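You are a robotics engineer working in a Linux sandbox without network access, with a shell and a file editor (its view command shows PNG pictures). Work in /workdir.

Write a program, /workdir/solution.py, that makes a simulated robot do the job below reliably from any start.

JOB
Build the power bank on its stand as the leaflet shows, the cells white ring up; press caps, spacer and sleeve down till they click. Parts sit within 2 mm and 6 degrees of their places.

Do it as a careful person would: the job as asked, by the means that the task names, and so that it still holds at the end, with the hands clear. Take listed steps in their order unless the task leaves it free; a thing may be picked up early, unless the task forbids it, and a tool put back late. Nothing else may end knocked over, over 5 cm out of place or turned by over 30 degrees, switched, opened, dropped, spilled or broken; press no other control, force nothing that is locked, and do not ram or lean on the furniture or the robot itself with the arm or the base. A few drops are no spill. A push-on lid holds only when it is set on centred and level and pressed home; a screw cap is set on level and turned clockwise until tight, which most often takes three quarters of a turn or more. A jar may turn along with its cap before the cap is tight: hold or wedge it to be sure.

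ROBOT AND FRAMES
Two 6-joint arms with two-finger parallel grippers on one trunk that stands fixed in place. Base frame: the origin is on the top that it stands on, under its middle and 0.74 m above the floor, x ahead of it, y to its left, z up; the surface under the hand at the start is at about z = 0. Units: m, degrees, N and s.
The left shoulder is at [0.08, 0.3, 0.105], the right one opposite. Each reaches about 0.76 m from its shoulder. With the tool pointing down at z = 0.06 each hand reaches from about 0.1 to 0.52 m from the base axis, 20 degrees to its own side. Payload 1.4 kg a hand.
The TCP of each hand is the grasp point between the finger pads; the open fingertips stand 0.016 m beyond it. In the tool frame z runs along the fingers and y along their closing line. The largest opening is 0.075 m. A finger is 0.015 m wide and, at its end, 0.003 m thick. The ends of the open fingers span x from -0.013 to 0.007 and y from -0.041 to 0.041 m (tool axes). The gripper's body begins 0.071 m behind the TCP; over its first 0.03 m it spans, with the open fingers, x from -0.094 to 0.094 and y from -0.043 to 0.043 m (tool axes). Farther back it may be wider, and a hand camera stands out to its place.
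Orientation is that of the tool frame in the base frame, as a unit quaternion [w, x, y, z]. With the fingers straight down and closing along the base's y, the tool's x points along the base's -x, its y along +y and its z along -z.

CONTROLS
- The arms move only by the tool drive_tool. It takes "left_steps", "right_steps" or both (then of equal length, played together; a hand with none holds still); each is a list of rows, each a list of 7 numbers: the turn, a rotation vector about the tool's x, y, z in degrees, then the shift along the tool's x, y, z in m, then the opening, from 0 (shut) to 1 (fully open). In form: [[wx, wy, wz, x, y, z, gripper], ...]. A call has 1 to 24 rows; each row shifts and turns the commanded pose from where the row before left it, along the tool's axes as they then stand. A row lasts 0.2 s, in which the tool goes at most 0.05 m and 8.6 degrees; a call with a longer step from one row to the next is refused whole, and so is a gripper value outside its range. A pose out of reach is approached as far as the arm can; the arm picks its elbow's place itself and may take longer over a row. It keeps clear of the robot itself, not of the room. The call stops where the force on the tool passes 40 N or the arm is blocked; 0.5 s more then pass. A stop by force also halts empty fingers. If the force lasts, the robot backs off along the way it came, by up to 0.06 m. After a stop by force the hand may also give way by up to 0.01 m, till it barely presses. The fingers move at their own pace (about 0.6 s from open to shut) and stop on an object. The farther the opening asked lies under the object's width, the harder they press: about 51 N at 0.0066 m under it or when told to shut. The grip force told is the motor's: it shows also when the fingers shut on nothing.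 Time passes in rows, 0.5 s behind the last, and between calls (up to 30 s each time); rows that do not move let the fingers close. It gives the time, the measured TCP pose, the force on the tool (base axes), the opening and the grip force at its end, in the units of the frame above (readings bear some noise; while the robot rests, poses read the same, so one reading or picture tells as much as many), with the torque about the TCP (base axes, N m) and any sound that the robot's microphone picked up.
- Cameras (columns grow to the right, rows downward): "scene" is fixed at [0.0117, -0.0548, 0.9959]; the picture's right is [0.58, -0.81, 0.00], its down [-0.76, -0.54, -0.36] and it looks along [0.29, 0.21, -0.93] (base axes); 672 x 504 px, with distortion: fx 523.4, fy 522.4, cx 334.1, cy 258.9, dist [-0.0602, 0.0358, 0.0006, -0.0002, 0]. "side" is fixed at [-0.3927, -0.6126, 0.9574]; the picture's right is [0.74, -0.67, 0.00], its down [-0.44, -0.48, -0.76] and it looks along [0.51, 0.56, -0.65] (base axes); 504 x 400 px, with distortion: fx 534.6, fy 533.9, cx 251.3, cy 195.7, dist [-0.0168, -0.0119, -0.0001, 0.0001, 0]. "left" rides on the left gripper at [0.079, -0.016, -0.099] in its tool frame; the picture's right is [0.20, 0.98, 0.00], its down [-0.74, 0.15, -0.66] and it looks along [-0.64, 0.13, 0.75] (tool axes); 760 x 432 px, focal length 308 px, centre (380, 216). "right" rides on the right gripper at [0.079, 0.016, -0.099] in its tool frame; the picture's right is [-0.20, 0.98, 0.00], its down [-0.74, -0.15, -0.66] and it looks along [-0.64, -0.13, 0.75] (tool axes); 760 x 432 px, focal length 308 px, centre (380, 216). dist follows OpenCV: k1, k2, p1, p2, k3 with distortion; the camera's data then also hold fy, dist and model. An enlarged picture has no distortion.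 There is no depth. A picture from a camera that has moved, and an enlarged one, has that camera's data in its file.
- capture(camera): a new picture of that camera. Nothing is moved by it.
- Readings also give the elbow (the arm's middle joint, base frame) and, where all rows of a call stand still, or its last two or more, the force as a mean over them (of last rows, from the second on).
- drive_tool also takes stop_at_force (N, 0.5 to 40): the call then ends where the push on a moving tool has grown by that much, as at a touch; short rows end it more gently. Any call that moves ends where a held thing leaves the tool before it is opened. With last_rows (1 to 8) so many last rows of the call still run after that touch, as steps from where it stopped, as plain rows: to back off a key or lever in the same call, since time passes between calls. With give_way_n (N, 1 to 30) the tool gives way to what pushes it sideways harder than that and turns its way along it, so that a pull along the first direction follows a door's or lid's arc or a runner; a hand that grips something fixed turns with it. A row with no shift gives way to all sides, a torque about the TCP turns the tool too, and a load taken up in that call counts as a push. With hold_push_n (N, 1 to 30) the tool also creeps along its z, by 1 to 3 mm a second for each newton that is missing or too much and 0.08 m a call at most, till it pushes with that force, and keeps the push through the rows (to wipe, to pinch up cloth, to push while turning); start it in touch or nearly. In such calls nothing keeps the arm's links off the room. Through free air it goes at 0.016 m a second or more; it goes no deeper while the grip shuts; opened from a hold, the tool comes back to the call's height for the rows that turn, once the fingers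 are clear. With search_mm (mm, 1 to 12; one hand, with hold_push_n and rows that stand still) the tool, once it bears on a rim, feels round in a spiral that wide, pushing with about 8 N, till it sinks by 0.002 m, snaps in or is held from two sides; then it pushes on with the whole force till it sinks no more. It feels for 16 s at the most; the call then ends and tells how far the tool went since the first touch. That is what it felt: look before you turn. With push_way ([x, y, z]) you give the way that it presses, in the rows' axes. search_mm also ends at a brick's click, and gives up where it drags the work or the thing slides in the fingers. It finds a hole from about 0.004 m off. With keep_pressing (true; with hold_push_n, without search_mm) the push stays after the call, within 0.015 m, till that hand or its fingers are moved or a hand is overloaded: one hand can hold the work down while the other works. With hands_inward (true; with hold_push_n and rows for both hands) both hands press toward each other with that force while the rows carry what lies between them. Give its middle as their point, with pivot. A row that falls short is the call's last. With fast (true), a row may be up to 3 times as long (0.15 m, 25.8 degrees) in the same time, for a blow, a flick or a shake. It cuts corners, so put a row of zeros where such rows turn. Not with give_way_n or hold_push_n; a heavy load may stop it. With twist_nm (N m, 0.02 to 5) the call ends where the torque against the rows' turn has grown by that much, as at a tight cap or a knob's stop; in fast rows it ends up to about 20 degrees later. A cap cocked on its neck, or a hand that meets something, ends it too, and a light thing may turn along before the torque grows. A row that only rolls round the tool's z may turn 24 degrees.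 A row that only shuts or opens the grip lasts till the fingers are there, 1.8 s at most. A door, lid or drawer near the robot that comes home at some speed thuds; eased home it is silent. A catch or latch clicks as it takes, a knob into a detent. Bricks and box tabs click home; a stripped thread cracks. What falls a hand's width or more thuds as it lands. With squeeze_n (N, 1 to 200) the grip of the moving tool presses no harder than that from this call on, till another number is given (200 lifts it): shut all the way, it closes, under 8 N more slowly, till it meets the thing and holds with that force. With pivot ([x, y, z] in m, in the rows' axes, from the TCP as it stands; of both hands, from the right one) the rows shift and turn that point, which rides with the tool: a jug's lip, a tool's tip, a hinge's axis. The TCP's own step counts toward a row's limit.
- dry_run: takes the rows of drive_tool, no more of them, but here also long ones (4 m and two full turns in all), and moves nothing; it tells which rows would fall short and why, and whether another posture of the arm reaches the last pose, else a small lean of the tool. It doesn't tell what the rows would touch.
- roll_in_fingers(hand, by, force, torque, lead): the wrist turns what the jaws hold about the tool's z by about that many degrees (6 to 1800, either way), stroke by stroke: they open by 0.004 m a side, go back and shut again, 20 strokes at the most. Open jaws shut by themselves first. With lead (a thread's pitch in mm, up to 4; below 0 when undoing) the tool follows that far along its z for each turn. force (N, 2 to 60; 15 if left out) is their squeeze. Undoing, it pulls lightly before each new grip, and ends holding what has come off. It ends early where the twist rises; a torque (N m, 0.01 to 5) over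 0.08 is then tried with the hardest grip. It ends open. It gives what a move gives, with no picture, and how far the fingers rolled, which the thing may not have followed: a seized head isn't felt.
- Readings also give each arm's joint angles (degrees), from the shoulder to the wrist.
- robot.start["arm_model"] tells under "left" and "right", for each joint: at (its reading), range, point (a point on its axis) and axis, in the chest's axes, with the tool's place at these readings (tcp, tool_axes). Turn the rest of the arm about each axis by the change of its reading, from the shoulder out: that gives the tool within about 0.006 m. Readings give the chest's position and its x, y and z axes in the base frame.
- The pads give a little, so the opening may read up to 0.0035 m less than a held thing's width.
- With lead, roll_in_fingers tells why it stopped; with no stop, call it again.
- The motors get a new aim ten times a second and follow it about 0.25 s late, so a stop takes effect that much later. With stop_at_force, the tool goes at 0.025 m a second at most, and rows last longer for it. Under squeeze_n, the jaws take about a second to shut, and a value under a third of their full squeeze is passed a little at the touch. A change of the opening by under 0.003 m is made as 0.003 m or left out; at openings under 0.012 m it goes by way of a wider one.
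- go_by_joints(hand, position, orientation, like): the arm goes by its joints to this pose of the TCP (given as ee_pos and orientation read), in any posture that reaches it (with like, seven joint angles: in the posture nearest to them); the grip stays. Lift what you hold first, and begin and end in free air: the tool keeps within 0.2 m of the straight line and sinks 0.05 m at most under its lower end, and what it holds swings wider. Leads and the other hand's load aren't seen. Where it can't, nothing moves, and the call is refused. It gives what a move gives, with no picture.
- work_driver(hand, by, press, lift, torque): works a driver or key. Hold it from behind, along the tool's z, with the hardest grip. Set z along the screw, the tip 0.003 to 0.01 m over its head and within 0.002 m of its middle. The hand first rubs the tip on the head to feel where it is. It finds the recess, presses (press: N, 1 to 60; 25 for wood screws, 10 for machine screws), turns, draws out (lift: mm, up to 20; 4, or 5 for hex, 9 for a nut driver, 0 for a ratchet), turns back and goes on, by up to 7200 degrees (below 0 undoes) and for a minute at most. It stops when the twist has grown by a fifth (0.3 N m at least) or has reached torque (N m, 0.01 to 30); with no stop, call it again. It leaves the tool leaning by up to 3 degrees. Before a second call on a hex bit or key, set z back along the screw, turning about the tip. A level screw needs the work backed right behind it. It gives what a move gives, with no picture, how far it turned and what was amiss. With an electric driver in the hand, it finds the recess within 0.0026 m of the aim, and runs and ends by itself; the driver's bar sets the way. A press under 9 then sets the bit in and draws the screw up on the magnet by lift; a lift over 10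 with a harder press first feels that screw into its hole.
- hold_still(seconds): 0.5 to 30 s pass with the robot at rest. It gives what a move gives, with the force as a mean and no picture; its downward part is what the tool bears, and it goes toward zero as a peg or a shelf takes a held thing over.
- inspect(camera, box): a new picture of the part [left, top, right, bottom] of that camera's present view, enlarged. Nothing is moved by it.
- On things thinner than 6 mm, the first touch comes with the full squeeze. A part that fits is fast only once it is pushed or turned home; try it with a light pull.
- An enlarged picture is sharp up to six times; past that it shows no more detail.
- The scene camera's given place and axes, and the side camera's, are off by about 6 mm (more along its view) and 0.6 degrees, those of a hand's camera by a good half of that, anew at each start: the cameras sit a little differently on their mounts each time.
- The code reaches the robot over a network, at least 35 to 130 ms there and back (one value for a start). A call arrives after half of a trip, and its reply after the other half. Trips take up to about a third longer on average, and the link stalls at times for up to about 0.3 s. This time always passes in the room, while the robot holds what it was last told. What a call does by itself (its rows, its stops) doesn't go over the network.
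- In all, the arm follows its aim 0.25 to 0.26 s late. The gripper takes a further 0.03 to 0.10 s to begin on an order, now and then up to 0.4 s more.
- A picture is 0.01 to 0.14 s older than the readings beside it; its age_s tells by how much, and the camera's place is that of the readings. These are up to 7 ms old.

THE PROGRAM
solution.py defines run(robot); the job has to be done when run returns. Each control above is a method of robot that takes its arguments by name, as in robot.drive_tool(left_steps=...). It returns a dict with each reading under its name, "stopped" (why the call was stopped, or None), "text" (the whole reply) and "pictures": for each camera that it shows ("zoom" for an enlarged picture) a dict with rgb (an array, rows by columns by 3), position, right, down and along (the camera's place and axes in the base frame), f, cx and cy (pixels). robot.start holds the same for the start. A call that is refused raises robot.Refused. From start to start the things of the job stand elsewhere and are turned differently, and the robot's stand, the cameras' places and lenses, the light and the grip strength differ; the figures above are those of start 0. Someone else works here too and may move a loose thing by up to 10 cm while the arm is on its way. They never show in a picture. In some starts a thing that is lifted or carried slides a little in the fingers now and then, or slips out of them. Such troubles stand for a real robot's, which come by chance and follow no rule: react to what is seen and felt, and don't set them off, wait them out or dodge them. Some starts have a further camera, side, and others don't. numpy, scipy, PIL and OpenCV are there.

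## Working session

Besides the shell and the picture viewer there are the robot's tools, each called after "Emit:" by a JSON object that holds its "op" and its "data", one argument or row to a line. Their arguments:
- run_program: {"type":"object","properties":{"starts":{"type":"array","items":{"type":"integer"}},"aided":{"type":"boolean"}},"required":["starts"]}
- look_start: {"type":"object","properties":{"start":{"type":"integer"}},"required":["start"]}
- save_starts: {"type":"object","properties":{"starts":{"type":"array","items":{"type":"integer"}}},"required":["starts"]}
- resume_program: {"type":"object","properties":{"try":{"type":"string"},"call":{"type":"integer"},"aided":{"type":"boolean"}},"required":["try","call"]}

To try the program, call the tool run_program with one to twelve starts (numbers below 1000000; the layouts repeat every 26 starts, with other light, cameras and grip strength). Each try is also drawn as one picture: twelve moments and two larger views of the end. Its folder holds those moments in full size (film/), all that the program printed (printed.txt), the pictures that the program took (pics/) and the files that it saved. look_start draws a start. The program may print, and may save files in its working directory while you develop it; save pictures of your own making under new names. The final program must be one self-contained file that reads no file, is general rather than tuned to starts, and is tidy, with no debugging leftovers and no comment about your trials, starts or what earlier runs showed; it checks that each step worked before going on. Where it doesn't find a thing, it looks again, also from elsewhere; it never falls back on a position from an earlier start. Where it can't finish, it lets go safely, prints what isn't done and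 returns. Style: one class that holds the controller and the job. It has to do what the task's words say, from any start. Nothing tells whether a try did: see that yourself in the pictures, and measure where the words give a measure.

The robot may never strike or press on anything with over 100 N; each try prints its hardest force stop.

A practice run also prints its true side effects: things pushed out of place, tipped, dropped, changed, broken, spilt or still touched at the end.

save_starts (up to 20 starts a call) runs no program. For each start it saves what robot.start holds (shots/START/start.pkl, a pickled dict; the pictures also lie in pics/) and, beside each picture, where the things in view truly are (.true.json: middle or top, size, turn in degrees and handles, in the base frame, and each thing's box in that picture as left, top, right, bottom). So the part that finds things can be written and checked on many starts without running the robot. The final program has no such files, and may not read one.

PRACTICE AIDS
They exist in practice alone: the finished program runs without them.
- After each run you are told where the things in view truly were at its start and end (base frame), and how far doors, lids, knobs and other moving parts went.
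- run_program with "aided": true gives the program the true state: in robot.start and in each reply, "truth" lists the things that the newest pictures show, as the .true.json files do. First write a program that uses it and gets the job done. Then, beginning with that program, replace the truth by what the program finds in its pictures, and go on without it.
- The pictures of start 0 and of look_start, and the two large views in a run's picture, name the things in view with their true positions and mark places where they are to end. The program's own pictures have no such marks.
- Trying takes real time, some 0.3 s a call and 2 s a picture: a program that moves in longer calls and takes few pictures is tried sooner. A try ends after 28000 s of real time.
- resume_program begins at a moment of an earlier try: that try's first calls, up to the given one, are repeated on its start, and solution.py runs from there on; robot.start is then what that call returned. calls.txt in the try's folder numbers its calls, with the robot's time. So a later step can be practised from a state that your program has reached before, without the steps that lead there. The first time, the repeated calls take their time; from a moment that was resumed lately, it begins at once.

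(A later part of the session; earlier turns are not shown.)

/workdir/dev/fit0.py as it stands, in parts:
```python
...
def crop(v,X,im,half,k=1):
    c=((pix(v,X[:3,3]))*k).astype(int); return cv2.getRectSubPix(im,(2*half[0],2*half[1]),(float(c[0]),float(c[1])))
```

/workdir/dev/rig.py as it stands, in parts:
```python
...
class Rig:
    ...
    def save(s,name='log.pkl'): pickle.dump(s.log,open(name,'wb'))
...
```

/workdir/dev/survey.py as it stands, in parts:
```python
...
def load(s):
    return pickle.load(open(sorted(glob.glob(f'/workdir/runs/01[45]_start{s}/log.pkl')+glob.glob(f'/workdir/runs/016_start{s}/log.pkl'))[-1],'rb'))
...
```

Emit:
{"op": "run_program", "data": {
  "starts": [260,261,262,263,264,265,266,267,268,269,270,271],
  "aided": false
}}

```text
start 260: the program ran to its end; ended at 838 s after 522 calls; force stops 0; side effects: none; picture: runs/087_start260/film.png
truly, at the start (base frame, m): steel assembly stand middle [0.276, 0.114, 0.009], turned -171.0 degrees; copper contact plate middle [0.26, 0.334, 0.015], turned -116.0 degrees; purple round cell middle [0.047, 0.105, 0.033], turned 92.0 degrees; purple round cell middle [0.416, -0.122, 0.033], turned -12.0 degrees; purple round cell middle [0.447, 0.064, 0.033], turned 91.0 degrees; purple round cell middle [0.386, 0.137, 0.033], turned 151.0 degrees; purple round cell middle [0.454, 0.113, 0.033], turned 128.0 degrees; red cell bridge middle [0.466, 0.3, 0.008], turned -89.0 degrees; green charger board middle [0.361, 0.285, 0.018], turned -116.0 degrees; black foot cap middle [0.21, 0.358, 0.018], turned -116.0 degrees; white cell spacer middle [0.112, -0.001, 0.011], turned -58.0 degrees; blue metal sleeve middle [0.455, -0.024, 0.043], turned -94.0 degrees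; grey top cap middle [0.205, -0.016, 0.004], turned -119.0 degrees; orange dust cap middle [0.258, -0.11, 0.005], turned 24.0 degrees; orange dust cap middle [0.125, 0.169, 0.005], turned -95.0 degrees; teal phone back middle [0.324, -0.39, 0.031], turned -90.0 degrees
truly, at the end (base frame, m): steel assembly stand middle [0.276, 0.114, 0.009], turned -171.0 degrees; copper contact plate middle [0.276, 0.114, 0.021], turned -171.0 degrees; purple round cell middle [0.318, 0.121, 0.055], turned 108.0 degrees; purple round cell middle [0.235, 0.107, 0.055], turned -33.0 degrees; purple round cell middle [0.255, 0.111, 0.055], turned 168.0 degrees; purple round cell middle [0.297, 0.117, 0.055], turned -123.0 degrees; purple round cell middle [0.276, 0.114, 0.055], turned -92.0 degrees; red cell bridge middle [0.276, 0.114, 0.087], turned 9.0 degrees; green charger board middle [0.276, 0.114, 0.095], turned -171.0 degrees; black foot cap middle [0.276, 0.114, 0.019], turned -171.0 degrees; white cell spacer middle [0.276, 0.114, 0.032], turned 9.0 degrees; blue metal sleeve middle [0.276, 0.114, 0.062], turned 9.0 degrees; grey top cap middle [0.276, 0.114, 0.105], turned 9.0 degrees; orange dust cap middle [0.302, 0.118, 0.108], turned 9.0 degrees; orange dust cap middle [0.25, 0.11, 0.108], turned -171.0 degrees; long parts board middle [0.285, 0.321, 0.007], turned -116.0 degrees
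top cap: the left arm was stopped: stopped in row 18 (left hand): the held thing left the tool; the commanded pose is now the measured one
dust cap: the dust cap is not where it was
All parts are fitted.

start 261: the program ran to its end; ended at 1003 s after 605 calls; force stops 0; side effects: none; picture: runs/087_start261/film.png
truly, at the start (base frame, m): steel assembly stand middle [0.281, 0.144, 0.009], turned 89.0 degrees; copper contact plate middle [0.244, 0.339, 0.015], turned -101.0 degrees; purple round cell middle [0.206, 0.196, 0.033], turned 35.0 degrees; purple round cell middle [0.276, -0.154, 0.033], turned -83.0 degrees; purple round cell middle [0.242, -0.079, 0.033], turned 174.0 degrees; purple round cell middle [0.368, 0.077, 0.033], turned 75.0 degrees; purple round cell middle [0.297, -0.052, 0.033], turned -24.0 degrees; red cell bridge middle [0.444, 0.143, 0.008], turned 62.0 degrees; green charger board middle [0.354, 0.319, 0.018], turned -101.0 degrees; black foot cap middle [0.189, 0.35, 0.018], turned -101.0 degrees; white cell spacer middle [0.441, -0.136, 0.011], turned -135.0 degrees; blue metal sleeve middle [0.17, -0.16, 0.015], turned 4.0 degrees; grey top cap middle [0.189, 0.002, 0.004], turned 163.0 degrees; orange dust cap middle [0.109, 0.181, 0.005], turned 170.0 degrees; orange dust cap middle [0.133, -0.069, 0.005], turned -91.0 degrees; teal phone back middle [0.324, -0.39, 0.031], turned -90.0 degrees
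truly, at the end (base frame, m): steel assembly stand middle [0.281, 0.144, 0.009], turned 89.0 degrees; copper contact plate middle [0.281, 0.144, 0.021], turned -91.0 degrees; purple round cell middle [0.28, 0.102, 0.055], turned -51.0 degrees; purple round cell middle [0.282, 0.165, 0.055], turned -108.0 degrees; purple round cell middle [0.281, 0.123, 0.055], turned -42.0 degrees; purple round cell middle [0.281, 0.144, 0.055], turned 55.0 degrees; red cell bridge middle [0.281, 0.144, 0.087], turned 88.0 degrees; green charger board middle [0.281, 0.144, 0.095], turned 88.0 degrees; black foot cap middle [0.281, 0.144, 0.019], turned 88.0 degrees; blue metal sleeve middle [0.281, 0.144, 0.062], turned 88.0 degrees; grey top cap middle [0.281, 0.144, 0.105], turned 88.0 degrees; orange dust cap middle [0.28, 0.118, 0.108], turned 88.0 degrees; orange dust cap middle [0.282, 0.17, 0.108], turned -92.0 degrees; long parts board middle [0.271, 0.334, 0.007], turned -101.0 degrees; teal phone back middle [0.324, -0.39, 0.031], turned -90.0 degrees; new socket board middle [0.289, -0.255, 0.015], turned -90.0 degrees
foot cap: the left arm was stopped: stopped in row 20 (left hand): the held thing left the tool; the commanded pose is now the measured one
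board: the left arm was stopped: stopped in row 6 (left hand): the held thing left the tool; the commanded pose is now the measured one
All parts are fitted.

start 262: the program ran to its end; ended at 972 s after 576 calls; force stops 0; side effects: none; picture: runs/087_start262/film.png
truly, at the start (base frame, m): steel assembly stand middle [0.301, 0.261, 0.009], turned -92.0 degrees; copper contact plate middle [0.209, 0.465, 0.015], turned -84.0 degrees; purple round cell middle [0.212, -0.078, 0.033], turned 80.0 degrees; purple round cell middle [0.283, 0.053, 0.033], turned -93.0 degrees; purple round cell middle [0.141, 0.137, 0.033], turned -8.0 degrees; purple round cell middle [0.164, 0.002, 0.033], turned 98.0 degrees; purple round cell middle [0.126, 0.182, 0.033], turned -138.0 degrees; red cell bridge middle [0.193, 0.174, 0.008], turned -97.0 degrees; green charger board middle [0.32, 0.478, 0.018], turned -84.0 degrees; black foot cap middle [0.153, 0.459, 0.018], turned -84.0 degrees; white cell spacer middle [0.412, 0.278, 0.011], turned -64.0 degrees; blue metal sleeve middle [0.438, 0.111, 0.015], turned 113.0 degrees; grey top cap middle [0.141, 0.066, 0.004], turned 12.0 degrees; orange dust cap middle [0.531, -0.021, 0.005], turned 69.0 degrees; orange dust cap middle [0.18, 0.275, 0.005], turned 147.0 degrees; teal phone back middle [0.324, -0.29, 0.031], turned -90.0 degrees
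truly, at the end (base frame, m): steel assembly stand middle [0.301, 0.261, 0.009], turned -92.0 degrees; copper contact plate middle [0.301, 0.261, 0.021], turned -92.0 degrees; purple round cell middle [0.3, 0.219, 0.055], turned 119.0 degrees; purple round cell middle [0.302, 0.26, 0.055], turned 110.0 degrees; purple round cell middle [0.303, 0.302, 0.055], turned 149.0 degrees; purple round cell middle [0.302, 0.282, 0.055], turned -105.0 degrees; purple round cell middle [0.301, 0.24, 0.055], turned -20.0 degrees; red cell bridge middle [0.301, 0.261, 0.087], turned 87.0 degrees; green charger board middle [0.301, 0.26, 0.095], turned 87.0 degrees; black foot cap middle [0.301, 0.261, 0.019], turned -93.0 degrees; white cell spacer middle [0.301, 0.261, 0.032], turned 87.0 degrees; blue metal sleeve middle [0.301, 0.261, 0.062], turned -93.0 degrees; grey top cap middle [0.301, 0.261, 0.105], turned -93.0 degrees; orange dust cap middle [0.303, 0.287, 0.108], turned 87.0 degrees; orange dust cap middle [0.3, 0.235, 0.108], turned -92.0 degrees; long parts board middle [0.237, 0.468, 0.007], turned -84.0 degrees
top cap: the top cap is not where it was
All parts are fitted.

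start 263: the program ran to its end; ended at 790 s after 506 calls; force stops 0; side effects: none; picture: runs/087_start263/film.png
truly, at the start (base frame, m): steel assembly stand middle [0.344, 0.017, 0.009], turned 171.0 degrees; copper contact plate middle [0.31, 0.269, 0.015], turned -64.0 degrees; purple round cell middle [0.209, -0.342, 0.033], turned 149.0 degrees; purple round cell middle [0.22, -0.251, 0.033], turned -8.0 degrees; purple round cell middle [0.238, -0.086, 0.033], turned 64.0 degrees; purple round cell middle [0.517, -0.208, 0.033], turned 88.0 degrees; purple round cell middle [0.46, -0.06, 0.033], turned 162.0 degrees; red cell bridge middle [0.254, 0.128, 0.008], turned 10.0 degrees; green charger board middle [0.41, 0.319, 0.018], turned -64.0 degrees; black foot cap middle [0.259, 0.244, 0.018], turned -64.0 degrees; white cell spacer middle [0.114, 0.006, 0.011], turned 109.0 degrees; blue metal sleeve middle [0.421, -0.2, 0.043], turned -84.0 degrees; grey top cap middle [0.128, -0.16, 0.004], turned -98.0 degrees; orange dust cap middle [0.408, -0.288, 0.005], turned 164.0 degrees; orange dust cap middle [0.235, 0.036, 0.005], turned -135.0 degrees; long parts board middle [0.335, 0.282, 0.007], turned -64.0 degrees
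truly, at the end (base frame, m): steel assembly stand middle [0.344, 0.017, 0.009], turned 171.0 degrees; copper contact plate middle [0.344, 0.017, 0.021], turned -9.0 degrees; purple round cell middle [0.344, 0.017, 0.055], turned 7.0 degrees; purple round cell middle [0.323, 0.02, 0.055], turned 148.0 degrees; purple round cell middle [0.303, 0.023, 0.055], turned 70.0 degrees; purple round cell middle [0.365, 0.013, 0.055], turned 89.0 degrees; red cell bridge middle [0.344, 0.017, 0.087], turned -9.0 degrees; green charger board middle [0.344, 0.017, 0.095], turned -9.0 degrees; black foot cap middle [0.344, 0.017, 0.019], turned -9.0 degrees; white cell spacer middle [0.344, 0.017, 0.032], turned 171.0 degrees; blue metal sleeve middle [0.344, 0.017, 0.062], turned 171.0 degrees; grey top cap middle [0.344, 0.017, 0.105], turned -9.0 degrees; orange dust cap middle [0.369, 0.013, 0.108], turned 170.0 degrees; orange dust cap middle [0.318, 0.021, 0.108], turned -10.0 degrees; long parts board middle [0.335, 0.282, 0.007], turned -64.0 degrees; teal phone back middle [0.324, -0.49, 0.031], turned -90.0 degrees
dust cap: the dust cap is not where it was
All parts are fitted.

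start 264: the program ran to its end; ended at 994 s after 620 calls; force stops 0; side effects: none; picture: runs/087_start264/film.png
truly, at the start (base frame, m): steel assembly stand middle [0.28, 0.231, 0.009], turned -18.0 degrees; copper contact plate middle [0.242, 0.439, 0.015], turned -113.0 degrees; purple round cell middle [0.317, -0.061, 0.033], turned 24.0 degrees; purple round cell middle [0.257, 0.129, 0.033], turned -9.0 degrees; purple round cell middle [0.16, 0.179, 0.033], turned -43.0 degrees; purple round cell middle [0.447, -0.128, 0.033], turned 123.0 degrees; purple round cell middle [0.083, 0.127, 0.033], turned 55.0 degrees; red cell bridge middle [0.294, 0.418, 0.013], turned -113.0 degrees; green charger board middle [0.345, 0.396, 0.018], turned -113.0 degrees; black foot cap middle [0.19, 0.461, 0.018], turned -113.0 degrees; white cell spacer middle [0.438, 0.386, 0.011], turned 79.0 degrees; blue metal sleeve middle [0.439, 0.014, 0.015], turned -88.0 degrees; grey top cap middle [0.165, 0.04, 0.004], turned -46.0 degrees; orange dust cap middle [0.183, 0.124, 0.005], turned 48.0 degrees; orange dust cap middle [0.469, 0.245, 0.005], turned 119.0 degrees; teal phone back middle [0.324, -0.29, 0.031], turned -90.0 degrees
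truly, at the end (base frame, m): steel assembly stand middle [0.28, 0.231, 0.009], turned -18.0 degrees; copper contact plate middle [0.28, 0.231, 0.021], turned -17.0 degrees; purple round cell middle [0.26, 0.238, 0.055], turned 52.0 degrees; purple round cell middle [0.3, 0.225, 0.055], turned 74.0 degrees; purple round cell middle [0.28, 0.231, 0.055], turned 98.0 degrees; purple round cell middle [0.24, 0.244, 0.055], turned -84.0 degrees; purple round cell middle [0.32, 0.219, 0.055], turned 124.0 degrees; red cell bridge middle [0.28, 0.231, 0.087], turned 162.0 degrees; green charger board middle [0.28, 0.231, 0.095], turned 162.0 degrees; white cell spacer middle [0.28, 0.231, 0.032], turned -18.0 degrees; blue metal sleeve middle [0.28, 0.231, 0.062], turned -18.0 degrees; grey top cap middle [0.28, 0.231, 0.105], turned -17.0 degrees; orange dust cap middle [0.255, 0.239, 0.108], turned -17.0 degrees; orange dust cap middle [0.305, 0.224, 0.108], turned 162.0 degrees; long parts board middle [0.268, 0.428, 0.007], turned -113.0 degrees; teal phone back middle [0.324, -0.29, 0.031], turned -90.0 degrees
plate: the left arm was stopped: stopped in row 16 (left hand): the held thing left the tool; the commanded pose is now the measured one
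bridge: the left arm was stopped: stopped in row 6 (left hand): the held thing left the tool; the commanded pose is now the measured one
board: the left arm was stopped: stopped in row 12 (left hand): the held thing left the tool; the commanded pose is now the measured one
All parts are fitted.

start 265: the program ran to its end; ended at 1027 s after 715 calls; force stops 0; side effects: bench pens pencil2 was pushed out of place; picture: runs/087_start265/film.png
truly, at the start (base frame, m): steel assembly stand middle [0.318, 0.335, 0.009], turned -91.0 degrees; copper contact plate middle [0.286, 0.569, 0.015], turned -87.0 degrees; purple round cell middle [0.171, 0.199, 0.033], turned -99.0 degrees; purple round cell middle [0.305, 0.218, 0.033], turned 109.0 degrees; purple round cell middle [0.231, 0.149, 0.033], turned 70.0 degrees; purple round cell middle [0.312, 0.041, 0.033], turned 33.0 degrees; purple round cell middle [0.438, 0.341, 0.033], turned -170.0 degrees; red cell bridge middle [0.097, 0.527, 0.008], turned 76.0 degrees; green charger board middle [0.397, 0.576, 0.018], turned -87.0 degrees; black foot cap middle [0.23, 0.566, 0.018], turned -87.0 degrees; white cell spacer middle [0.158, 0.018, 0.011], turned -1.0 degrees; blue metal sleeve middle [0.474, 0.081, 0.015], turned 163.0 degrees; grey top cap middle [0.167, 0.395, 0.004], turned 63.0 degrees; orange dust cap middle [0.239, 0.377, 0.005], turned -22.0 degrees; orange dust cap middle [0.123, 0.267, 0.005], turned 173.0 degrees; teal phone back middle [0.324, -0.19, 0.031], turned -90.0 degrees
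truly, at the end (base frame, m): steel assembly stand middle [0.318, 0.335, 0.009], turned -91.0 degrees; copper contact plate middle [0.318, 0.335, 0.021], turned -92.0 degrees; purple round cell middle [0.319, 0.378, 0.055], turned -108.0 degrees; purple round cell middle [0.318, 0.314, 0.055], turned 99.0 degrees; purple round cell middle [0.317, 0.294, 0.055], turned 119.0 degrees; purple round cell middle [0.318, 0.335, 0.055], turned 23.0 degrees; purple round cell middle [0.319, 0.356, 0.055], turned 97.0 degrees; red cell bridge middle [0.318, 0.336, 0.087], turned 88.0 degrees; green charger board middle [0.318, 0.336, 0.095], turned -92.0 degrees; black foot cap middle [0.318, 0.335, 0.019], turned -92.0 degrees; white cell spacer middle [0.318, 0.335, 0.032], turned 88.0 degrees; blue metal sleeve middle [0.318, 0.335, 0.062], turned -92.0 degrees; grey top cap middle [0.318, 0.335, 0.105], turned -92.0 degrees; orange dust cap middle [0.317, 0.309, 0.108], turned 88.0 degrees; orange dust cap middle [0.319, 0.361, 0.108], turned -91.0 degrees; long parts board middle [0.314, 0.571, 0.007], turned -87.0 degrees
sleeve: the left arm was stopped: stopped in row 8 (left hand): the arm was blocked (forearm on something outside); the commanded pose is now the measured one
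dust cap: the dust cap does not go in
dust cap: the dust cap is not where it was
dust cap: the dust cap was not gripped well
All parts are fitted.

start 266: the program ran to its end; ended at 912 s after 558 calls; force stops 0; side effects: none; picture: runs/087_start266/film.png
truly, at the start (base frame, m): steel assembly stand middle [0.152, 0.047, 0.009], turned -100.0 degrees; copper contact plate middle [0.221, 0.375, 0.015], turned -111.0 degrees; purple round cell middle [0.408, -0.216, 0.033], turned -64.0 degrees; purple round cell middle [0.172, 0.18, 0.033], turned 27.0 degrees; purple round cell middle [0.311, 0.065, 0.033], turned 11.0 degrees; purple round cell middle [0.445, 0.039, 0.033], turned -39.0 degrees; purple round cell middle [0.435, 0.179, 0.033], turned 121.0 degrees; red cell bridge middle [0.249, 0.29, 0.013], turned -104.0 degrees; green charger board middle [0.325, 0.335, 0.018], turned -111.0 degrees; black foot cap middle [0.169, 0.395, 0.018], turned -111.0 degrees; white cell spacer middle [0.404, 0.132, 0.011], turned -174.0 degrees; blue metal sleeve middle [0.448, -0.114, 0.015], turned 77.0 degrees; grey top cap middle [0.13, -0.125, 0.004], turned 173.0 degrees; orange dust cap middle [0.142, -0.066, 0.005], turned 106.0 degrees; orange dust cap middle [0.294, 0.007, 0.005], turned 112.0 degrees; teal phone back middle [0.324, -0.39, 0.031], turned -90.0 degrees
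truly, at the end (base frame, m): steel assembly stand middle [0.152, 0.047, 0.009], turned -100.0 degrees; copper contact plate middle [0.152, 0.047, 0.021], turned 79.0 degrees; purple round cell middle [0.159, 0.089, 0.055], turned -32.0 degrees; purple round cell middle [0.148, 0.026, 0.055], turned 78.0 degrees; purple round cell middle [0.145, 0.006, 0.055], turned 1.0 degrees; purple round cell middle [0.156, 0.068, 0.055], turned 10.0 degrees; purple round cell middle [0.152, 0.047, 0.055], turned 65.0 degrees; red cell bridge middle [0.152, 0.047, 0.087], turned 80.0 degrees; green charger board middle [0.152, 0.047, 0.095], turned 80.0 degrees; white cell spacer middle [0.152, 0.047, 0.032], turned 80.0 degrees; blue metal sleeve middle [0.152, 0.047, 0.062], turned 80.0 degrees; grey top cap middle [0.152, 0.047, 0.105], turned 80.0 degrees; orange dust cap middle [0.147, 0.022, 0.108], turned 80.0 degrees; orange dust cap middle [0.156, 0.073, 0.108], turned 80.0 degrees; long parts board middle [0.247, 0.365, 0.007], turned -111.0 degrees; teal phone back middle [0.324, -0.39, 0.031], turned -90.0 degrees
All parts are fitted.

start 267: the program ran to its end; ended at 768 s after 478 calls; force stops 0; side effects: none; picture: runs/087_start267/film.png
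truly, at the start (base frame, m): steel assembly stand middle [0.318, 0.161, 0.009], turned -81.0 degrees; copper contact plate middle [0.313, 0.38, 0.015], turned -100.0 degrees; purple round cell middle [0.403, 0.179, 0.033], turned 179.0 degrees; purple round cell middle [0.423, -0.139, 0.033], turned -53.0 degrees; purple round cell middle [0.296, 0.011, 0.033], turned -2.0 degrees; purple round cell middle [0.207, 0.113, 0.033], turned -73.0 degrees; purple round cell middle [0.188, 0.162, 0.033], turned 14.0 degrees; red cell bridge middle [0.368, 0.37, 0.013], turned -100.0 degrees; green charger board middle [0.423, 0.36, 0.018], turned -100.0 degrees; black foot cap middle [0.258, 0.389, 0.018], turned -100.0 degrees; white cell spacer middle [0.195, -0.037, 0.011], turned -93.0 degrees; blue metal sleeve middle [0.456, 0.192, 0.043], turned -101.0 degrees; grey top cap middle [0.149, -0.167, 0.004], turned -111.0 degrees; orange dust cap middle [0.25, -0.141, 0.005], turned -69.0 degrees; orange dust cap middle [0.099, 0.118, 0.005], turned -65.0 degrees; long parts board middle [0.341, 0.375, 0.007], turned -100.0 degrees
truly, at the end (base frame, m): steel assembly stand middle [0.318, 0.161, 0.009], turned -81.0 degrees; copper contact plate middle [0.319, 0.16, 0.021], turned 99.0 degrees; purple round cell middle [0.315, 0.182, 0.055], turned -137.0 degrees; purple round cell middle [0.312, 0.202, 0.055], turned 77.0 degrees; purple round cell middle [0.319, 0.161, 0.055], turned 75.0 degrees; purple round cell middle [0.325, 0.119, 0.055], turned 1.0 degrees; purple round cell middle [0.322, 0.14, 0.055], turned 60.0 degrees; red cell bridge middle [0.318, 0.161, 0.087], turned 99.0 degrees; green charger board middle [0.319, 0.161, 0.095], turned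 99.0 degrees; black foot cap middle [0.318, 0.161, 0.019], turned 99.0 degrees; white cell spacer middle [0.318, 0.161, 0.032], turned -81.0 degrees; blue metal sleeve middle [0.318, 0.161, 0.062], turned 99.0 degrees; grey top cap middle [0.318, 0.161, 0.105], turned -81.0 degrees; orange dust cap middle [0.323, 0.135, 0.108], turned -82.0 degrees; orange dust cap middle [0.314, 0.186, 0.108], turned -81.0 degrees; long parts board middle [0.341, 0.375, 0.007], turned -100.0 degrees
All parts are fitted.

start 268: the program ran to its end; ended at 1112 s after 721 calls; force stops 0; side effects: none; picture: runs/087_start268/film.png
truly, at the start (base frame, m): steel assembly stand middle [0.333, 0.049, 0.009], turned -94.0 degrees; copper contact plate middle [0.297, 0.247, 0.015], turned -95.0 degrees; purple round cell middle [-0.005, -0.161, 0.033], turned -149.0 degrees; purple round cell middle [0.153, -0.16, 0.033], turned -177.0 degrees; purple round cell middle [0.276, -0.065, 0.033], turned 93.0 degrees; purple round cell middle [0.141, 0.006, 0.033], turned 80.0 degrees; purple round cell middle [0.446, -0.124, 0.033], turned 169.0 degrees; red cell bridge middle [0.361, 0.216, 0.013], turned 78.0 degrees; green charger board middle [0.409, 0.238, 0.018], turned -95.0 degrees; black foot cap middle [0.241, 0.252, 0.018], turned -95.0 degrees; white cell spacer middle [0.442, -0.025, 0.011], turned -117.0 degrees; blue metal sleeve middle [0.193, -0.277, 0.015], turned 87.0 degrees; grey top cap middle [0.294, -0.188, 0.004], turned -88.0 degrees; orange dust cap middle [0.216, 0.065, 0.005], turned 85.0 degrees; orange dust cap middle [0.182, 0.052, 0.005], turned -18.0 degrees; long parts board middle [0.325, 0.245, 0.007], turned -95.0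 degrees
truly, at the end (base frame, m): steel assembly stand middle [0.333, 0.049, 0.009], turned -94.0 degrees; copper contact plate middle [0.332, 0.05, 0.021], turned -94.0 degrees; purple round cell middle [0.336, 0.091, 0.055], turned -65.0 degrees; purple round cell middle [0.332, 0.05, 0.055], turned 166.0 degrees; purple round cell middle [0.331, 0.029, 0.055], turned 48.0 degrees; purple round cell middle [0.329, 0.008, 0.055], turned 157.0 degrees; purple round cell middle [0.334, 0.071, 0.055], turned -130.0 degrees; red cell bridge middle [0.332, 0.049, 0.087], turned -94.0 degrees; green charger board middle [0.332, 0.05, 0.095], turned 86.0 degrees; black foot cap middle [0.333, 0.049, 0.019], turned 85.0 degrees; white cell spacer middle [0.333, 0.049, 0.032], turned -94.0 degrees; blue metal sleeve middle [0.333, 0.049, 0.062], turned 86.0 degrees; grey top cap middle [0.333, 0.049, 0.105], turned -94.0 degrees; orange dust cap middle [0.331, 0.024, 0.108], turned 86.0 degrees; orange dust cap middle [0.335, 0.075, 0.108], turned -94.0 degrees; long parts board middle [0.325, 0.245, 0.007], turned -95.0 degrees
foot cap: the left arm was stopped: stopped in row 16 (left hand): the held thing left the tool; the commanded pose is now the measured one
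cell: the stand is not in sight
sleeve: the sleeve was not caught
sleeve: the sleeve is not where it was
All parts are fitted.

start 269: the program ran to its end; ended at 1002 s after 614 calls; force stops 0; side effects: none; picture: runs/087_start269/film.png
truly, at the start (base frame, m): steel assembly stand middle [0.172, 0.127, 0.009], turned -121.0 degrees; copper contact plate middle [0.31, 0.319, 0.015], turned -95.0 degrees; purple round cell middle [0.274, 0.178, 0.033], turned 35.0 degrees; purple round cell middle [0.123, -0.041, 0.033], turned 92.0 degrees; purple round cell middle [0.258, -0.184, 0.033], turned 173.0 degrees; purple round cell middle [0.444, -0.098, 0.033], turned 151.0 degrees; purple round cell middle [0.278, -0.11, 0.033], turned -120.0 degrees; red cell bridge middle [0.149, 0.386, 0.008], turned 14.0 degrees; green charger board middle [0.422, 0.31, 0.018], turned -95.0 degrees; black foot cap middle [0.255, 0.324, 0.018], turned -95.0 degrees; white cell spacer middle [0.367, 0.149, 0.011], turned -124.0 degrees; blue metal sleeve middle [0.428, 0.021, 0.015], turned 91.0 degrees; grey top cap middle [0.249, -0.042, 0.004], turned 3.0 degrees; orange dust cap middle [0.126, -0.117, 0.005], turned 121.0 degrees; orange dust cap middle [0.372, -0.208, 0.005], turned 31.0 degrees; long parts board middle [0.338, 0.317, 0.007], turned -95.0 degrees
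truly, at the end (base frame, m): steel assembly stand middle [0.172, 0.127, 0.009], turned -121.0 degrees; copper contact plate middle [0.171, 0.127, 0.021], turned 59.0 degrees; purple round cell middle [0.151, 0.091, 0.055], turned 42.0 degrees; purple round cell middle [0.161, 0.109, 0.055], turned 82.0 degrees; purple round cell middle [0.183, 0.145, 0.055], turned 125.0 degrees; purple round cell middle [0.194, 0.163, 0.055], turned 76.0 degrees; purple round cell middle [0.172, 0.127, 0.055], turned -64.0 degrees; red cell bridge middle [0.172, 0.127, 0.087], turned 59.0 degrees; green charger board middle [0.172, 0.127, 0.095], turned -121.0 degrees; black foot cap middle [0.172, 0.127, 0.019], turned -121.0 degrees; white cell spacer middle [0.172, 0.127, 0.032], turned -121.0 degrees; blue metal sleeve middle [0.172, 0.127, 0.062], turned -121.0 degrees; grey top cap middle [0.172, 0.127, 0.105], turned -121.0 degrees; orange dust cap middle [0.185, 0.149, 0.108], turned 59.0 degrees; orange dust cap middle [0.158, 0.105, 0.108], turned 58.0 degrees; long parts board middle [0.338, 0.317, 0.007], turned -95.0 degrees
sleeve: the sleeve is not where it was
dust cap: the dust cap does not go in
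All parts are fitted.

start 270: the program ran to its end; ended at 1110 s after 738 calls; force stops 0; side effects: none; picture: runs/087_start270/film.png
truly, at the start (base frame, m): steel assembly stand middle [0.262, 0.122, 0.009], turned -85.0 degrees; copper contact plate middle [0.302, 0.368, 0.015], turned -53.0 degrees; purple round cell middle [0.118, 0.03, 0.033], turned -153.0 degrees; purple round cell middle [0.18, 0.074, 0.033], turned -110.0 degrees; purple round cell middle [0.182, 0.208, 0.033], turned 80.0 degrees; purple round cell middle [0.174, -0.012, 0.033], turned -126.0 degrees; purple round cell middle [0.453, 0.039, 0.033], turned -120.0 degrees; red cell bridge middle [0.405, 0.158, 0.008], turned 144.0 degrees; green charger board middle [0.392, 0.434, 0.018], turned -53.0 degrees; black foot cap middle [0.257, 0.334, 0.018], turned -53.0 degrees; white cell spacer middle [0.113, -0.132, 0.011], turned 118.0 degrees; blue metal sleeve middle [0.464, -0.068, 0.043], turned -90.0 degrees; grey top cap middle [0.224, -0.12, 0.004], turned 56.0 degrees; orange dust cap middle [0.231, -0.035, 0.005], turned -17.0 degrees; orange dust cap middle [0.411, -0.184, 0.005], turned -3.0 degrees; teal phone back middle [0.324, -0.39, 0.031], turned -90.0 degrees
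truly, at the end (base frame, m): steel assembly stand middle [0.256, 0.142, 0.009], turned -85.0 degrees; copper contact plate middle [0.256, 0.142, 0.021], turned -86.0 degrees; purple round cell middle [0.258, 0.121, 0.055], turned 168.0 degrees; purple round cell middle [0.26, 0.1, 0.055], turned -24.0 degrees; purple round cell middle [0.254, 0.163, 0.055], turned 3.0 degrees; purple round cell middle [0.256, 0.142, 0.055], turned -42.0 degrees; purple round cell middle [0.252, 0.184, 0.055], turned 139.0 degrees; red cell bridge middle [0.256, 0.142, 0.087], turned 95.0 degrees; green charger board middle [0.256, 0.142, 0.095], turned -85.0 degrees; black foot cap middle [0.256, 0.142, 0.019], turned 95.0 degrees; white cell spacer middle [0.256, 0.142, 0.032], turned 95.0 degrees; blue metal sleeve middle [0.256, 0.142, 0.062], turned -85.0 degrees; grey top cap middle [0.256, 0.142, 0.105], turned 95.0 degrees; orange dust cap middle [0.258, 0.116, 0.108], turned -85.0 degrees; orange dust cap middle [0.254, 0.168, 0.108], turned -86.0 degrees; long parts board middle [0.324, 0.384, 0.007], turned -53.0 degrees
foot cap: the left arm was stopped: stopped in row 6 (left hand): the held thing left the tool; the commanded pose is now the measured one
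foot cap: the left fingers have landed on something
foot cap: the left fingers have landed on something
cell: the left arm was stopped: stopped in row 18 (left hand): the held thing left the tool; the commanded pose is now the measured one
dust cap: the dust cap does not go in
All parts are fitted.

start 271: the program ran to its end; ended at 794 s after 499 calls; force stops 0; side effects: none; picture: runs/087_start271/film.png
truly, at the start (base frame, m): steel assembly stand middle [0.307, 0.039, 0.009], turned -77.0 degrees; copper contact plate middle [0.314, 0.237, 0.015], turned -96.0 degrees; purple round cell middle [0.444, 0.08, 0.033], turned -127.0 degrees; purple round cell middle [0.296, -0.225, 0.033], turned 2.0 degrees; purple round cell middle [0.415, 0.005, 0.033], turned 12.0 degrees; purple round cell middle [0.434, -0.038, 0.033], turned -55.0 degrees; purple round cell middle [0.216, 0.029, 0.033], turned -154.0 degrees; red cell bridge middle [0.14, 0.122, 0.008], turned 100.0 degrees; green charger board middle [0.426, 0.226, 0.018], turned -96.0 degrees; black foot cap middle [0.258, 0.242, 0.018], turned -96.0 degrees; white cell spacer middle [0.302, -0.145, 0.011], turned -89.0 degrees; blue metal sleeve middle [0.474, -0.193, 0.015], turned -30.0 degrees; grey top cap middle [0.172, -0.197, 0.004], turned 101.0 degrees; orange dust cap middle [0.228, -0.272, 0.005], turned -16.0 degrees; orange dust cap middle [0.139, 0.038, 0.005], turned 136.0 degrees; long parts board middle [0.342, 0.234, 0.007], turned -96.0 degrees
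truly, at the end (base frame, m): steel assembly stand middle [0.307, 0.039, 0.009], turned -77.0 degrees; copper contact plate middle [0.307, 0.039, 0.021], turned 102.0 degrees; purple round cell middle [0.312, 0.019, 0.055], turned -176.0 degrees; purple round cell middle [0.298, 0.08, 0.055], turned 54.0 degrees; purple round cell middle [0.316, -0.002, 0.055], turned 110.0 degrees; red cell bridge middle [0.307, 0.039, 0.087], turned 102.0 degrees; green charger board middle [0.307, 0.039, 0.095], turned 102.0 degrees; black foot cap middle [0.307, 0.039, 0.019], turned 103.0 degrees; white cell spacer middle [0.307, 0.039, 0.032], turned -78.0 degrees; blue metal sleeve middle [0.307, 0.039, 0.062], turned 102.0 degrees; grey top cap middle [0.307, 0.039, 0.105], turned 103.0 degrees; orange dust cap middle [0.313, 0.014, 0.108], turned 102.0 degrees; orange dust cap middle [0.301, 0.064, 0.108], turned 102.0 degrees; long parts board middle [0.342, 0.234, 0.007], turned -96.0 degrees; teal phone back middle [0.324, -0.49, 0.031], turned -90.0 degrees; new socket board middle [0.289, -0.355, 0.015], turned -90.0 degrees
All parts are fitted.
```

```bash
cd /workdir; ls runs/087_start265 runs/087_start265/film | head -30; grep -n -i "blocked" runs/087_start265/calls.txt | cut -c1-300; wc -l runs/087_start265/calls.txt; ls runs/087_start265/pics | wc -l
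```

```text
runs/087_start265:
calls.txt
film
film.png
pics
printed.txt
solution.py

runs/087_start265/film:
00_0s.png
01_33s.png
02_83s.png
03_125s.png
04_210s.png
05_292s.png
06_450s.png
07_588s.png
08_726s.png
09_847s.png
10_959s.png
11_1027s.png
715 runs/087_start265/calls.txt
574
```

View /workdir/runs/087_start265/film.png

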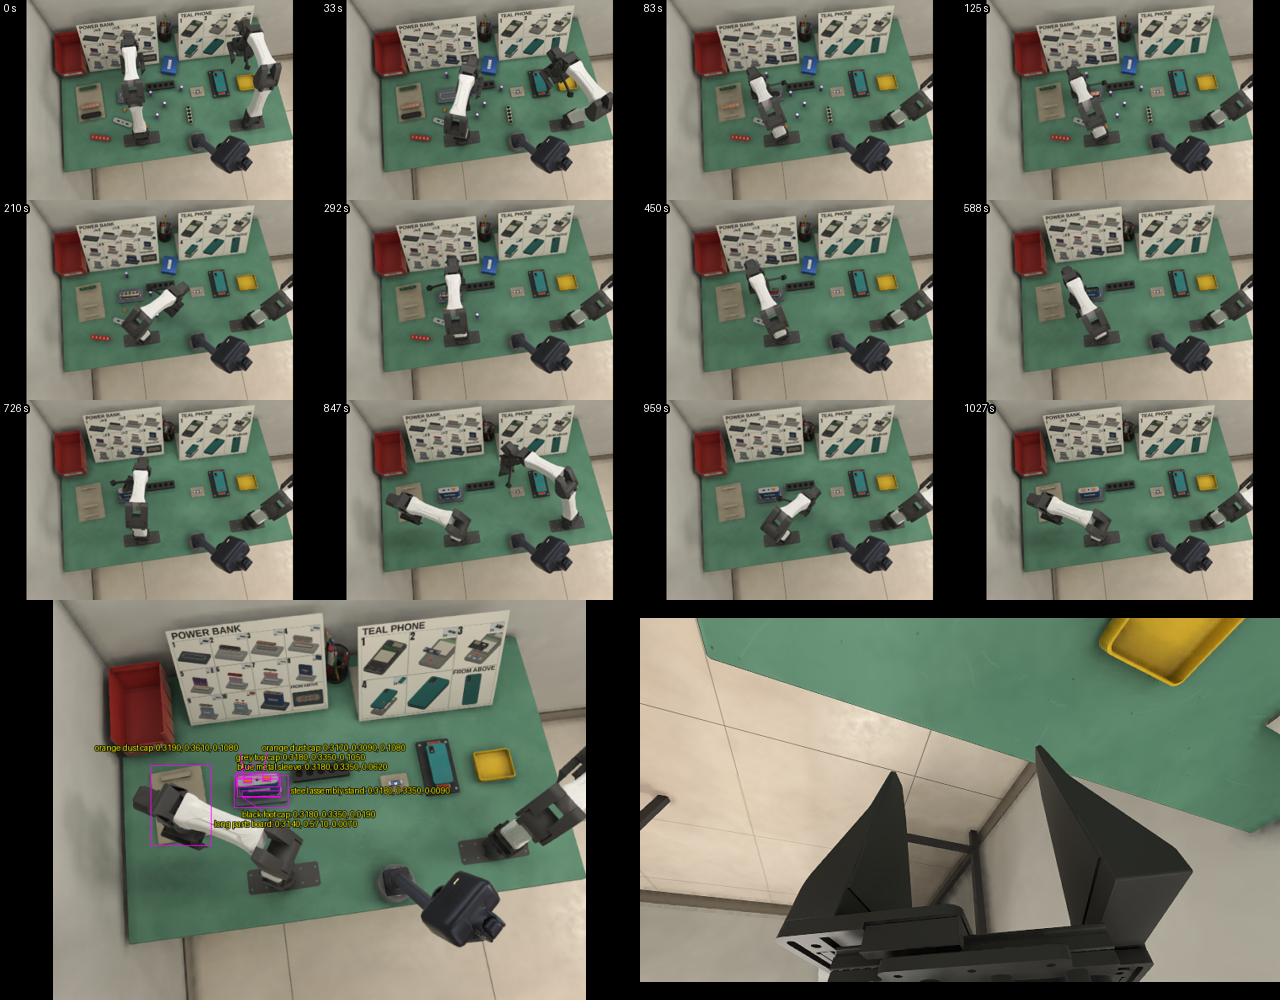

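```bash
cd /workdir && awk '{print}' runs/087_start265/calls.txt | sed -n '300,345p' | cut -c1-120; cat src/e_room.py; python3 - <<'EOF'
from PIL import Image
import glob
a=[Image.open(f) for f in ('runs/087_start265/film/06_450s.png','runs/087_start265/film/07_588s.png')]
print(a[0].size)
w,h=a[0].size
c=[x.crop((int(w*.3),0,int(w*.75),int(h*.55))).resize((int(w*.45*2),int(h*.55*2))) for x in a]
o=Image.new('RGB',(c[0].width*2,c[0].height)); [o.paste(x,(i*x.width,0)) for i,x in enumerate(c)]; o.save('v/pens265.png'); print(o.size)
EOF
```

```text
300 430.4 s drive_tool
301 433.5 s drive_tool
302 436.3 s drive_tool
303 438.1 s drive_tool
304 441.5 s drive_tool
305 441.6 s inspect
306 442.1 s inspect
307 446.8 s drive_tool
308 446.9 s inspect
309 450.2 s drive_tool
310 450.3 s inspect
311 453.7 s drive_tool
312 453.7 s inspect
313 456.1 s drive_tool
314 456.2 s inspect
315 457.9 s drive_tool
316 459.6 s drive_tool
317 459.7 s inspect
318 462.6 s drive_tool
319 462.7 s inspect
320 467.4 s drive_tool
321 467.5 s inspect
322 469.6 s drive_tool
323 471.0 s drive_tool
324 471.8 s go_by_joints
325 476.7 s drive_tool
326 476.7 s inspect
327 476.8 s inspect
328 476.9 s capture
329 476.9 s inspect
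330 477.0 s inspect
331 477.1 s inspect
332 477.1 s inspect
333 477.2 s inspect
334 477.2 s inspect
335 477.3 s inspect
336 477.3 s inspect
337 477.4 s inspect
338 477.8 s inspect
339 483.2 s drive_tool
340 483.2 s inspect
341 485.0 s drive_tool
342 485.0 s inspect
343 488.3 s drive_tool
344 491.5 s drive_tool
345 494.8 s drive_tool


# ---------------------------------------------------------------- the room

GRID = 6 * MM
LEVELS = np.arange(0, 0.34, 0.01)
COLUMNS = np.stack(np.meshgrid(*(np.arange(a, b, GRID) for a, b in BENCH.T), indexing='ij'), -1)
FEET = np.dstack([COLUMNS, np.zeros(COLUMNS.shape[:2])])
FIXTURES = [(shift(), 0.05, 0.03), (shift(), 0.025, 1.0)] + [(frame(p=base), 0.04, 0.15) for base in BASES.values()]
BASE_BOX, UPPER_ARM_RADIUS, POLE_CONE = np.array([0.041, 0.116, 0.057]), 0.053, (0.068, 0.36)
# Each ball on the arm is a blend of the five points of the chain, and has a radius.
ARM_BALLS = np.array([(0.45, 0.55, 0, 0, 0, 0.04), (0, 1, 0, 0, 0, 0.05), (0, 0.75, 0.25, 0, 0, 0.04),
                      (0, 0.5, 0.5, 0, 0, 0.04), (0, 0.25, 0.75, 0, 0, 0.04), (0, 0, 1, 0, 0, 0.045),
                      (0, 0, 0, 0, 1, 0.048)])
ROUGH_HAND = np.array([(0, 0, -10, 45, 0), (-15, 0, -60, 55, 0), (-65, 0, -60, 55, 0), (65, 0, -95, 35, 0),
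                       (-44, 0, -125, 35, 0), (-44, 0, -185, 42, 0)]) * MM
HAND_CORNERS = np.array([(x, y, z) for x, w, z in ((97, 25, -88), (-95, 45, -45), (7, 45, -55), (-80, 20, -200))
                         for y in (-w, w)]) * MM


def free_heights(view, eye, ground):
    """For each column of the bench, the lowest level through which the view sees bare ground."""
    to_camera = inv(eye)
    feet = apply(to_camera, FEET).astype(np.float32)
    heights = np.full(COLUMNS.shape[:2], np.inf)
    for z in LEVELS[LEVELS < eye[2, 3] - 0.03][::-1]:
        heights[lookup(view, ground, feet + (z * to_camera[:3, 2]).astype(np.float32))] = z
    return heights


def solid(mask):
    """The broad patches of a mask of the bench, each filled to its convex hull."""
    mask = binary_opening(binary_closing(mask, np.ones((7, 7))), np.ones((7, 7))).astype(np.uint8)
    for contour in cv2.findContours(mask, cv2.RETR_EXTERNAL, cv2.CHAIN_APPROX_SIMPLE)[0]:
        cv2.fillConvexPoly(mask, cv2.convexHull(contour), 1)
    return mask > 0


def distance_field(heights, bins):
    """Distances to whatever stands on the bench. What no view looks through is taken to lean back
    like the leaflets, unless it is at a bin or the table shows behind it; a row with no table in it is a wall."""
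    heights = heights.copy()
    x, y = COLUMNS[..., 0], COLUMNS[..., 1]
    bare = heights == 0
    far_edge = np.where(bare, x, -np.inf).max(0)
    behind = np.maximum(x - np.maximum(grey_opening(far_edge, 25), 0.42), 0)
    upright = (x < far_edge) & (x >= 0.4) | grown(bins, 0.06 / GRID)
    heights = np.minimum(heights, np.maximum(0.03 + 2.2 * behind, np.where(upright, 0.13, 0.06 * (x < 0.4))))
    heights[bins] = 0.13
    heights[(x < 0) | (np.min([np.hypot(*(COLUMNS - X[:2, 3]).T).T for X, _, _ in FIXTURES], 0) < 0.1)] = 0
    heights[y > y[:, bare.sum(0) > 10].max() - GRID] = np.inf
    across = np.stack([cv2.distanceTransform((heights <= z).astype(np.uint8), cv2.DIST_L2, 5) for z in LEVELS], -1)
    across = np.minimum(across, 100) * GRID
    return np.stack([np.hypot(across, np.maximum(z - LEVELS - 0.005, 0)).min(-1) for z in LEVELS], -1) - np.maximum(
        heights[..., None].clip(0, 1) - LEVELS, 0) / 3


def room_distance(field, points):
    where = np.concatenate([(points[..., :2] - BENCH[0]) / GRID, points[..., 2:] / LEVELS[1]], -1)
    return map_coordinates(field, np.moveaxis(where, -1, 0), order=1, mode='nearest')


def prism_distance(X, high, radius, points):
    """Signed distance of points from an upright prism with rounded corners that stands with its middle at pose X."""
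    p = apply(inv(X), points)
    a, b = np.abs(p[..., 0]) - high[0] + radius, np.abs(p[..., 1]) - high[1] + radius
    side = np.hypot(np.maximum(a, 0), np.maximum(b, 0)) + np.minimum(np.maximum(a, b), 0) - radius
    up = np.abs(p[..., 2] - high[2] / 2) - high[2] / 2
    return np.hypot(np.maximum(side, 0), np.maximum(up, 0)) + np.minimum(np.maximum(side, up), 0)


def hand_balls(hand, width):
    """Balls (x, y, z, radius, room to spare) on the gripper and the way of its fingers, in the tool's axes."""
    rows = (((-3, 4), 1.4, 14.5, 1.5, 0), ((-11, -3, 5), 2, 6, 2, 0), ((-18, -7, 4), 3, -3, 3, 0),
            ((-29, -14, 1), 6, -16, 6, 1), ((-45, -24, -3), 11, -32, 11, 3), ((-80, -45, -8), 14, -50, 14, 4))
    finger = np.array([(x, *rest) for xs, *rest in rows for x in xs]) * MM
    body = [(x, y, -64, 18, 5) for x in (-77, -44, -11) for y in (-27, 0, 27)]
    body += [(-29, 0, -16, 6, 1), (-45, 0, -32, 11, 3), (-80, 0, -50, 14, 4),
             (79, -16 * np.sign(hand.base[1]), -99, 20, 5), (50, 0, -90, 16, 5), (20, 0, -85, 16, 5),
             (-44, 0, -100, 30, 6), (-44, 0, -135, 30, 6), (-44, 0, -166, 36, 8), (-44, 0, -200, 36, 8)]
    finger[:, 1] += width / 2
    return np.vstack([finger, finger * [1, -1, 1, 1, 1], np.array(body) * MM])


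def placed(X, balls):
    """The centres of the balls for arrays of tool poses."""
    return balls[:, :3] @ np.swapaxes(X[..., :3, :3], -1, -2) + X[..., None, :3, 3]


def mount_distance(points):
    """Signed distance of points from the zones round the bases and the pole that the robot keeps its hands out of."""
    over = np.array([np.abs(points - base) - BASE_BOX for base in BASES.values()])
    boxes = np.linalg.norm(np.maximum(over, 0), axis=-1) + np.minimum(over.max(-1), 0)
    cone = np.hypot(points[..., 0], points[..., 1]) - POLE_CONE[0] + POLE_CONE[1] * points[..., 2]
    return np.minimum(boxes.min(0), cone)


def body_room(hand, q):
    """How far the commanded postures keep the open hand from where the robot stops it for its own body's sake."""
    balls = hand_balls(hand, OPEN)
    X, joints = chain(hand.base, q)
    p, shoulder, arm = placed(X, balls), joints[..., :1, :], joints[..., 1:2, :] - joints[..., :1, :]
    along = np.clip(np.sum((p - shoulder) * arm, -1, keepdims=True) / UPPER_ARM ** 2, 0, 1)
    gap = np.linalg.norm(p - shoulder - along * arm, axis=-1) - UPPER_ARM_RADIUS
    return (np.minimum(gap, mount_distance(p)) - balls[:, 3]).min(-1)


def load_balls(X, shape):
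    """Balls on the surface of a held thing."""
    counts = np.ceil((shape.high - shape.low) / 0.028).astype(int) + 1
    r = 2 * MM
    points = list(itertools.product(*(np.linspace(a + r, b - r, n) for a, b, n in zip(shape.low, shape.high, counts))))
    return np.c_[apply(X, points), np.full(len(points), r), np.zeros(len(points))]


def arm_balls(base, q, carried):
    """Centres, radii and wanted spare room of the balls that the tool carries and of those on the arm."""
    X, joints = chain(base, q)
    return (np.concatenate([placed(X, carried), ARM_BALLS[:, :5] @ joints], -2), np.r_[carried[:, 3], ARM_BALLS[:, 5]],
            np.r_[carried[:, 4], np.full(len(ARM_BALLS), 0.01)])
(640, 400)
(1152, 440)
```

View /workdir/v/pens265.png

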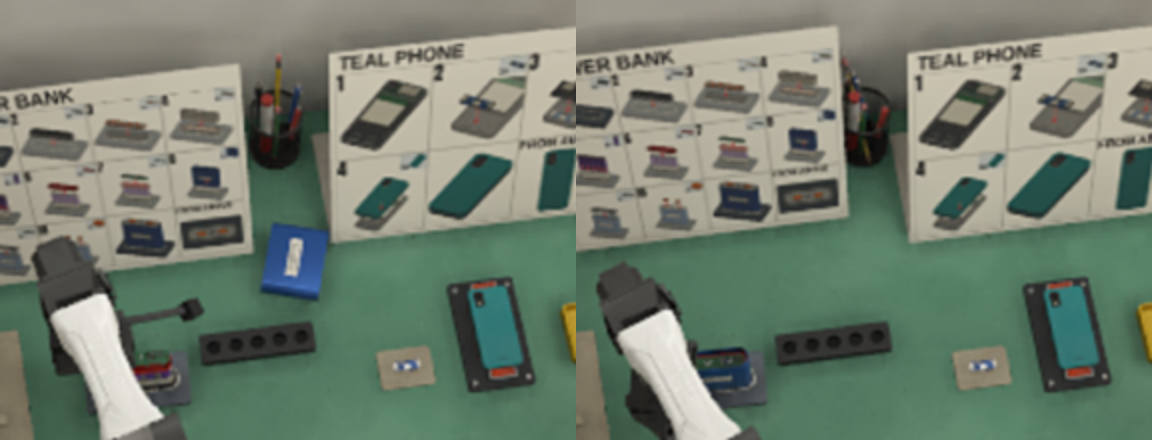

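```bash
cd /workdir && ls runs/087_start265/pics | grep png | sed -n '1,400p' | tr '\n' ' ' | cut -c1-300; echo; python3 - <<'EOF'
import json,glob
for f in sorted(glob.glob('/workdir/runs/087_start265/pics/*.json')):
    j=json.load(open(f)); 
    p=j.get('position')
    if p and p[0]>0.40 and p[2]<0.5 and p[1]<0.25: print(f.split('/')[-1],[round(x,3) for x in p],[round(x,2) for x in j['along']],[round(x,2) for x in j['right']], j.get('clock'))
EOF
grep -n "def hook_costs" -A32 src/h_plan.py; ls -d runs/*_start{5,31,57,83,109,135,161,187,213,239} 2>/dev/null | tr '\n' ' '; grep -h HOOK runs/*_start{5,31,57,83,109,135,161,187,213}/log.txt 2>/dev/null | tail -20
```

```text
000_left.png 000_right.png 000_scene.png 000_side.png 003_zoom.png 004_zoom.png 008_zoom.png 009_zoom.png 012_zoom.png 013_zoom.png 014_scene.png 015_zoom.png 016_zoom.png 017_zoom.png 018_zoom.png 019_zoom.png 020_zoom.png 021_zoom.png 022_zoom.png 023_zoom.png 027_zoom.png 028_zoom.png 029_scene.p

254:    def hook_costs(self, sleeve, X):
255-        """By hand, dip and pinch, the cost of hooking the top end of the sleeve as it lies at pose X."""
256-        costs = np.maximum(self.strain(X @ BEFORE, 0.03), self.strain(X @ TIPPED, 0.02)) + HOOK_COSTS
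257-        for poses in (X @ BEFORE, X @ HOOKED):
258-            costs = self.crowding(poses, 0.02, costs, [sleeve], 0.034)
259-        return costs
260-
261-    def turning_spot(self, hand, pinch):
262-        """Where and with which dip to lay down the sleeve, pinched at its foot, so that its top can be hooked."""
263-        sleeve, h = hand.held, int(hand is self.hands[1])
264-        spots, _, tight = self.free_spots(sleeve, [turn(EZ, a * DEG) @ sleeve.part.rests[1] for a in range(0, 360, 30)])
265-        here = self.strain(spots[:, None] @ ENDS[1] @ HOOKED[:, pinch], 0.06)[h] + HOOK_COSTS[:, pinch]
266-        there = self.strain(spots[:, None] @ HOOKED[1], 0.06) + HOOK_COSTS[1]
267-        options = []
268-        for k in np.argsort(here.min(1) + there.min((0, 2)) + tight)[:16]:
269-            costs = self.hook_costs(sleeve, spots[k] @ ENDS[1])[h, :, pinch]
270-            options.append((costs.min() + self.hook_costs(sleeve, spots[k]).min() + tight[k], k, costs.argmin()))
271-        _, k, dip = min(options)
272-        self.note('turning', spots[k][:3, 3], min(options)[0] / 1000)
273-        return spots[k], dip
274-
runs/014_start31 runs/036_start5 runs/038_start5 runs/039_start5 runs/043_start5 runs/044_start5 runs/045_start5 runs/048_start57 runs/049_start31 runs/049_start5 runs/050_start31 runs/050_start5 runs/050_start57 runs/051_start83 runs/052_start31 runs/052_start5 runs/052_start57 runs/052_start83 runs/055_start109 runs/056_start135 runs/066_start213 runs/068_start161 runs/075_start161 runs/076_start239 282 HOOK 1 1 0 7 17.69 27.72
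306 HOOK 0 0 0 23 2.22 14.29
310 HOOK 0 0 2 41 16.12 17.87
264 HOOK 0 0 2 41 15.23 17.73
282 HOOK 1 1 0 7 17.82 31.69
306 HOOK 0 0 1 23 2.58 32.26
305 HOOK 1 1 0 7 17.78 74.56
331 HOOK 0 0 1 21 2.40 32.28
```

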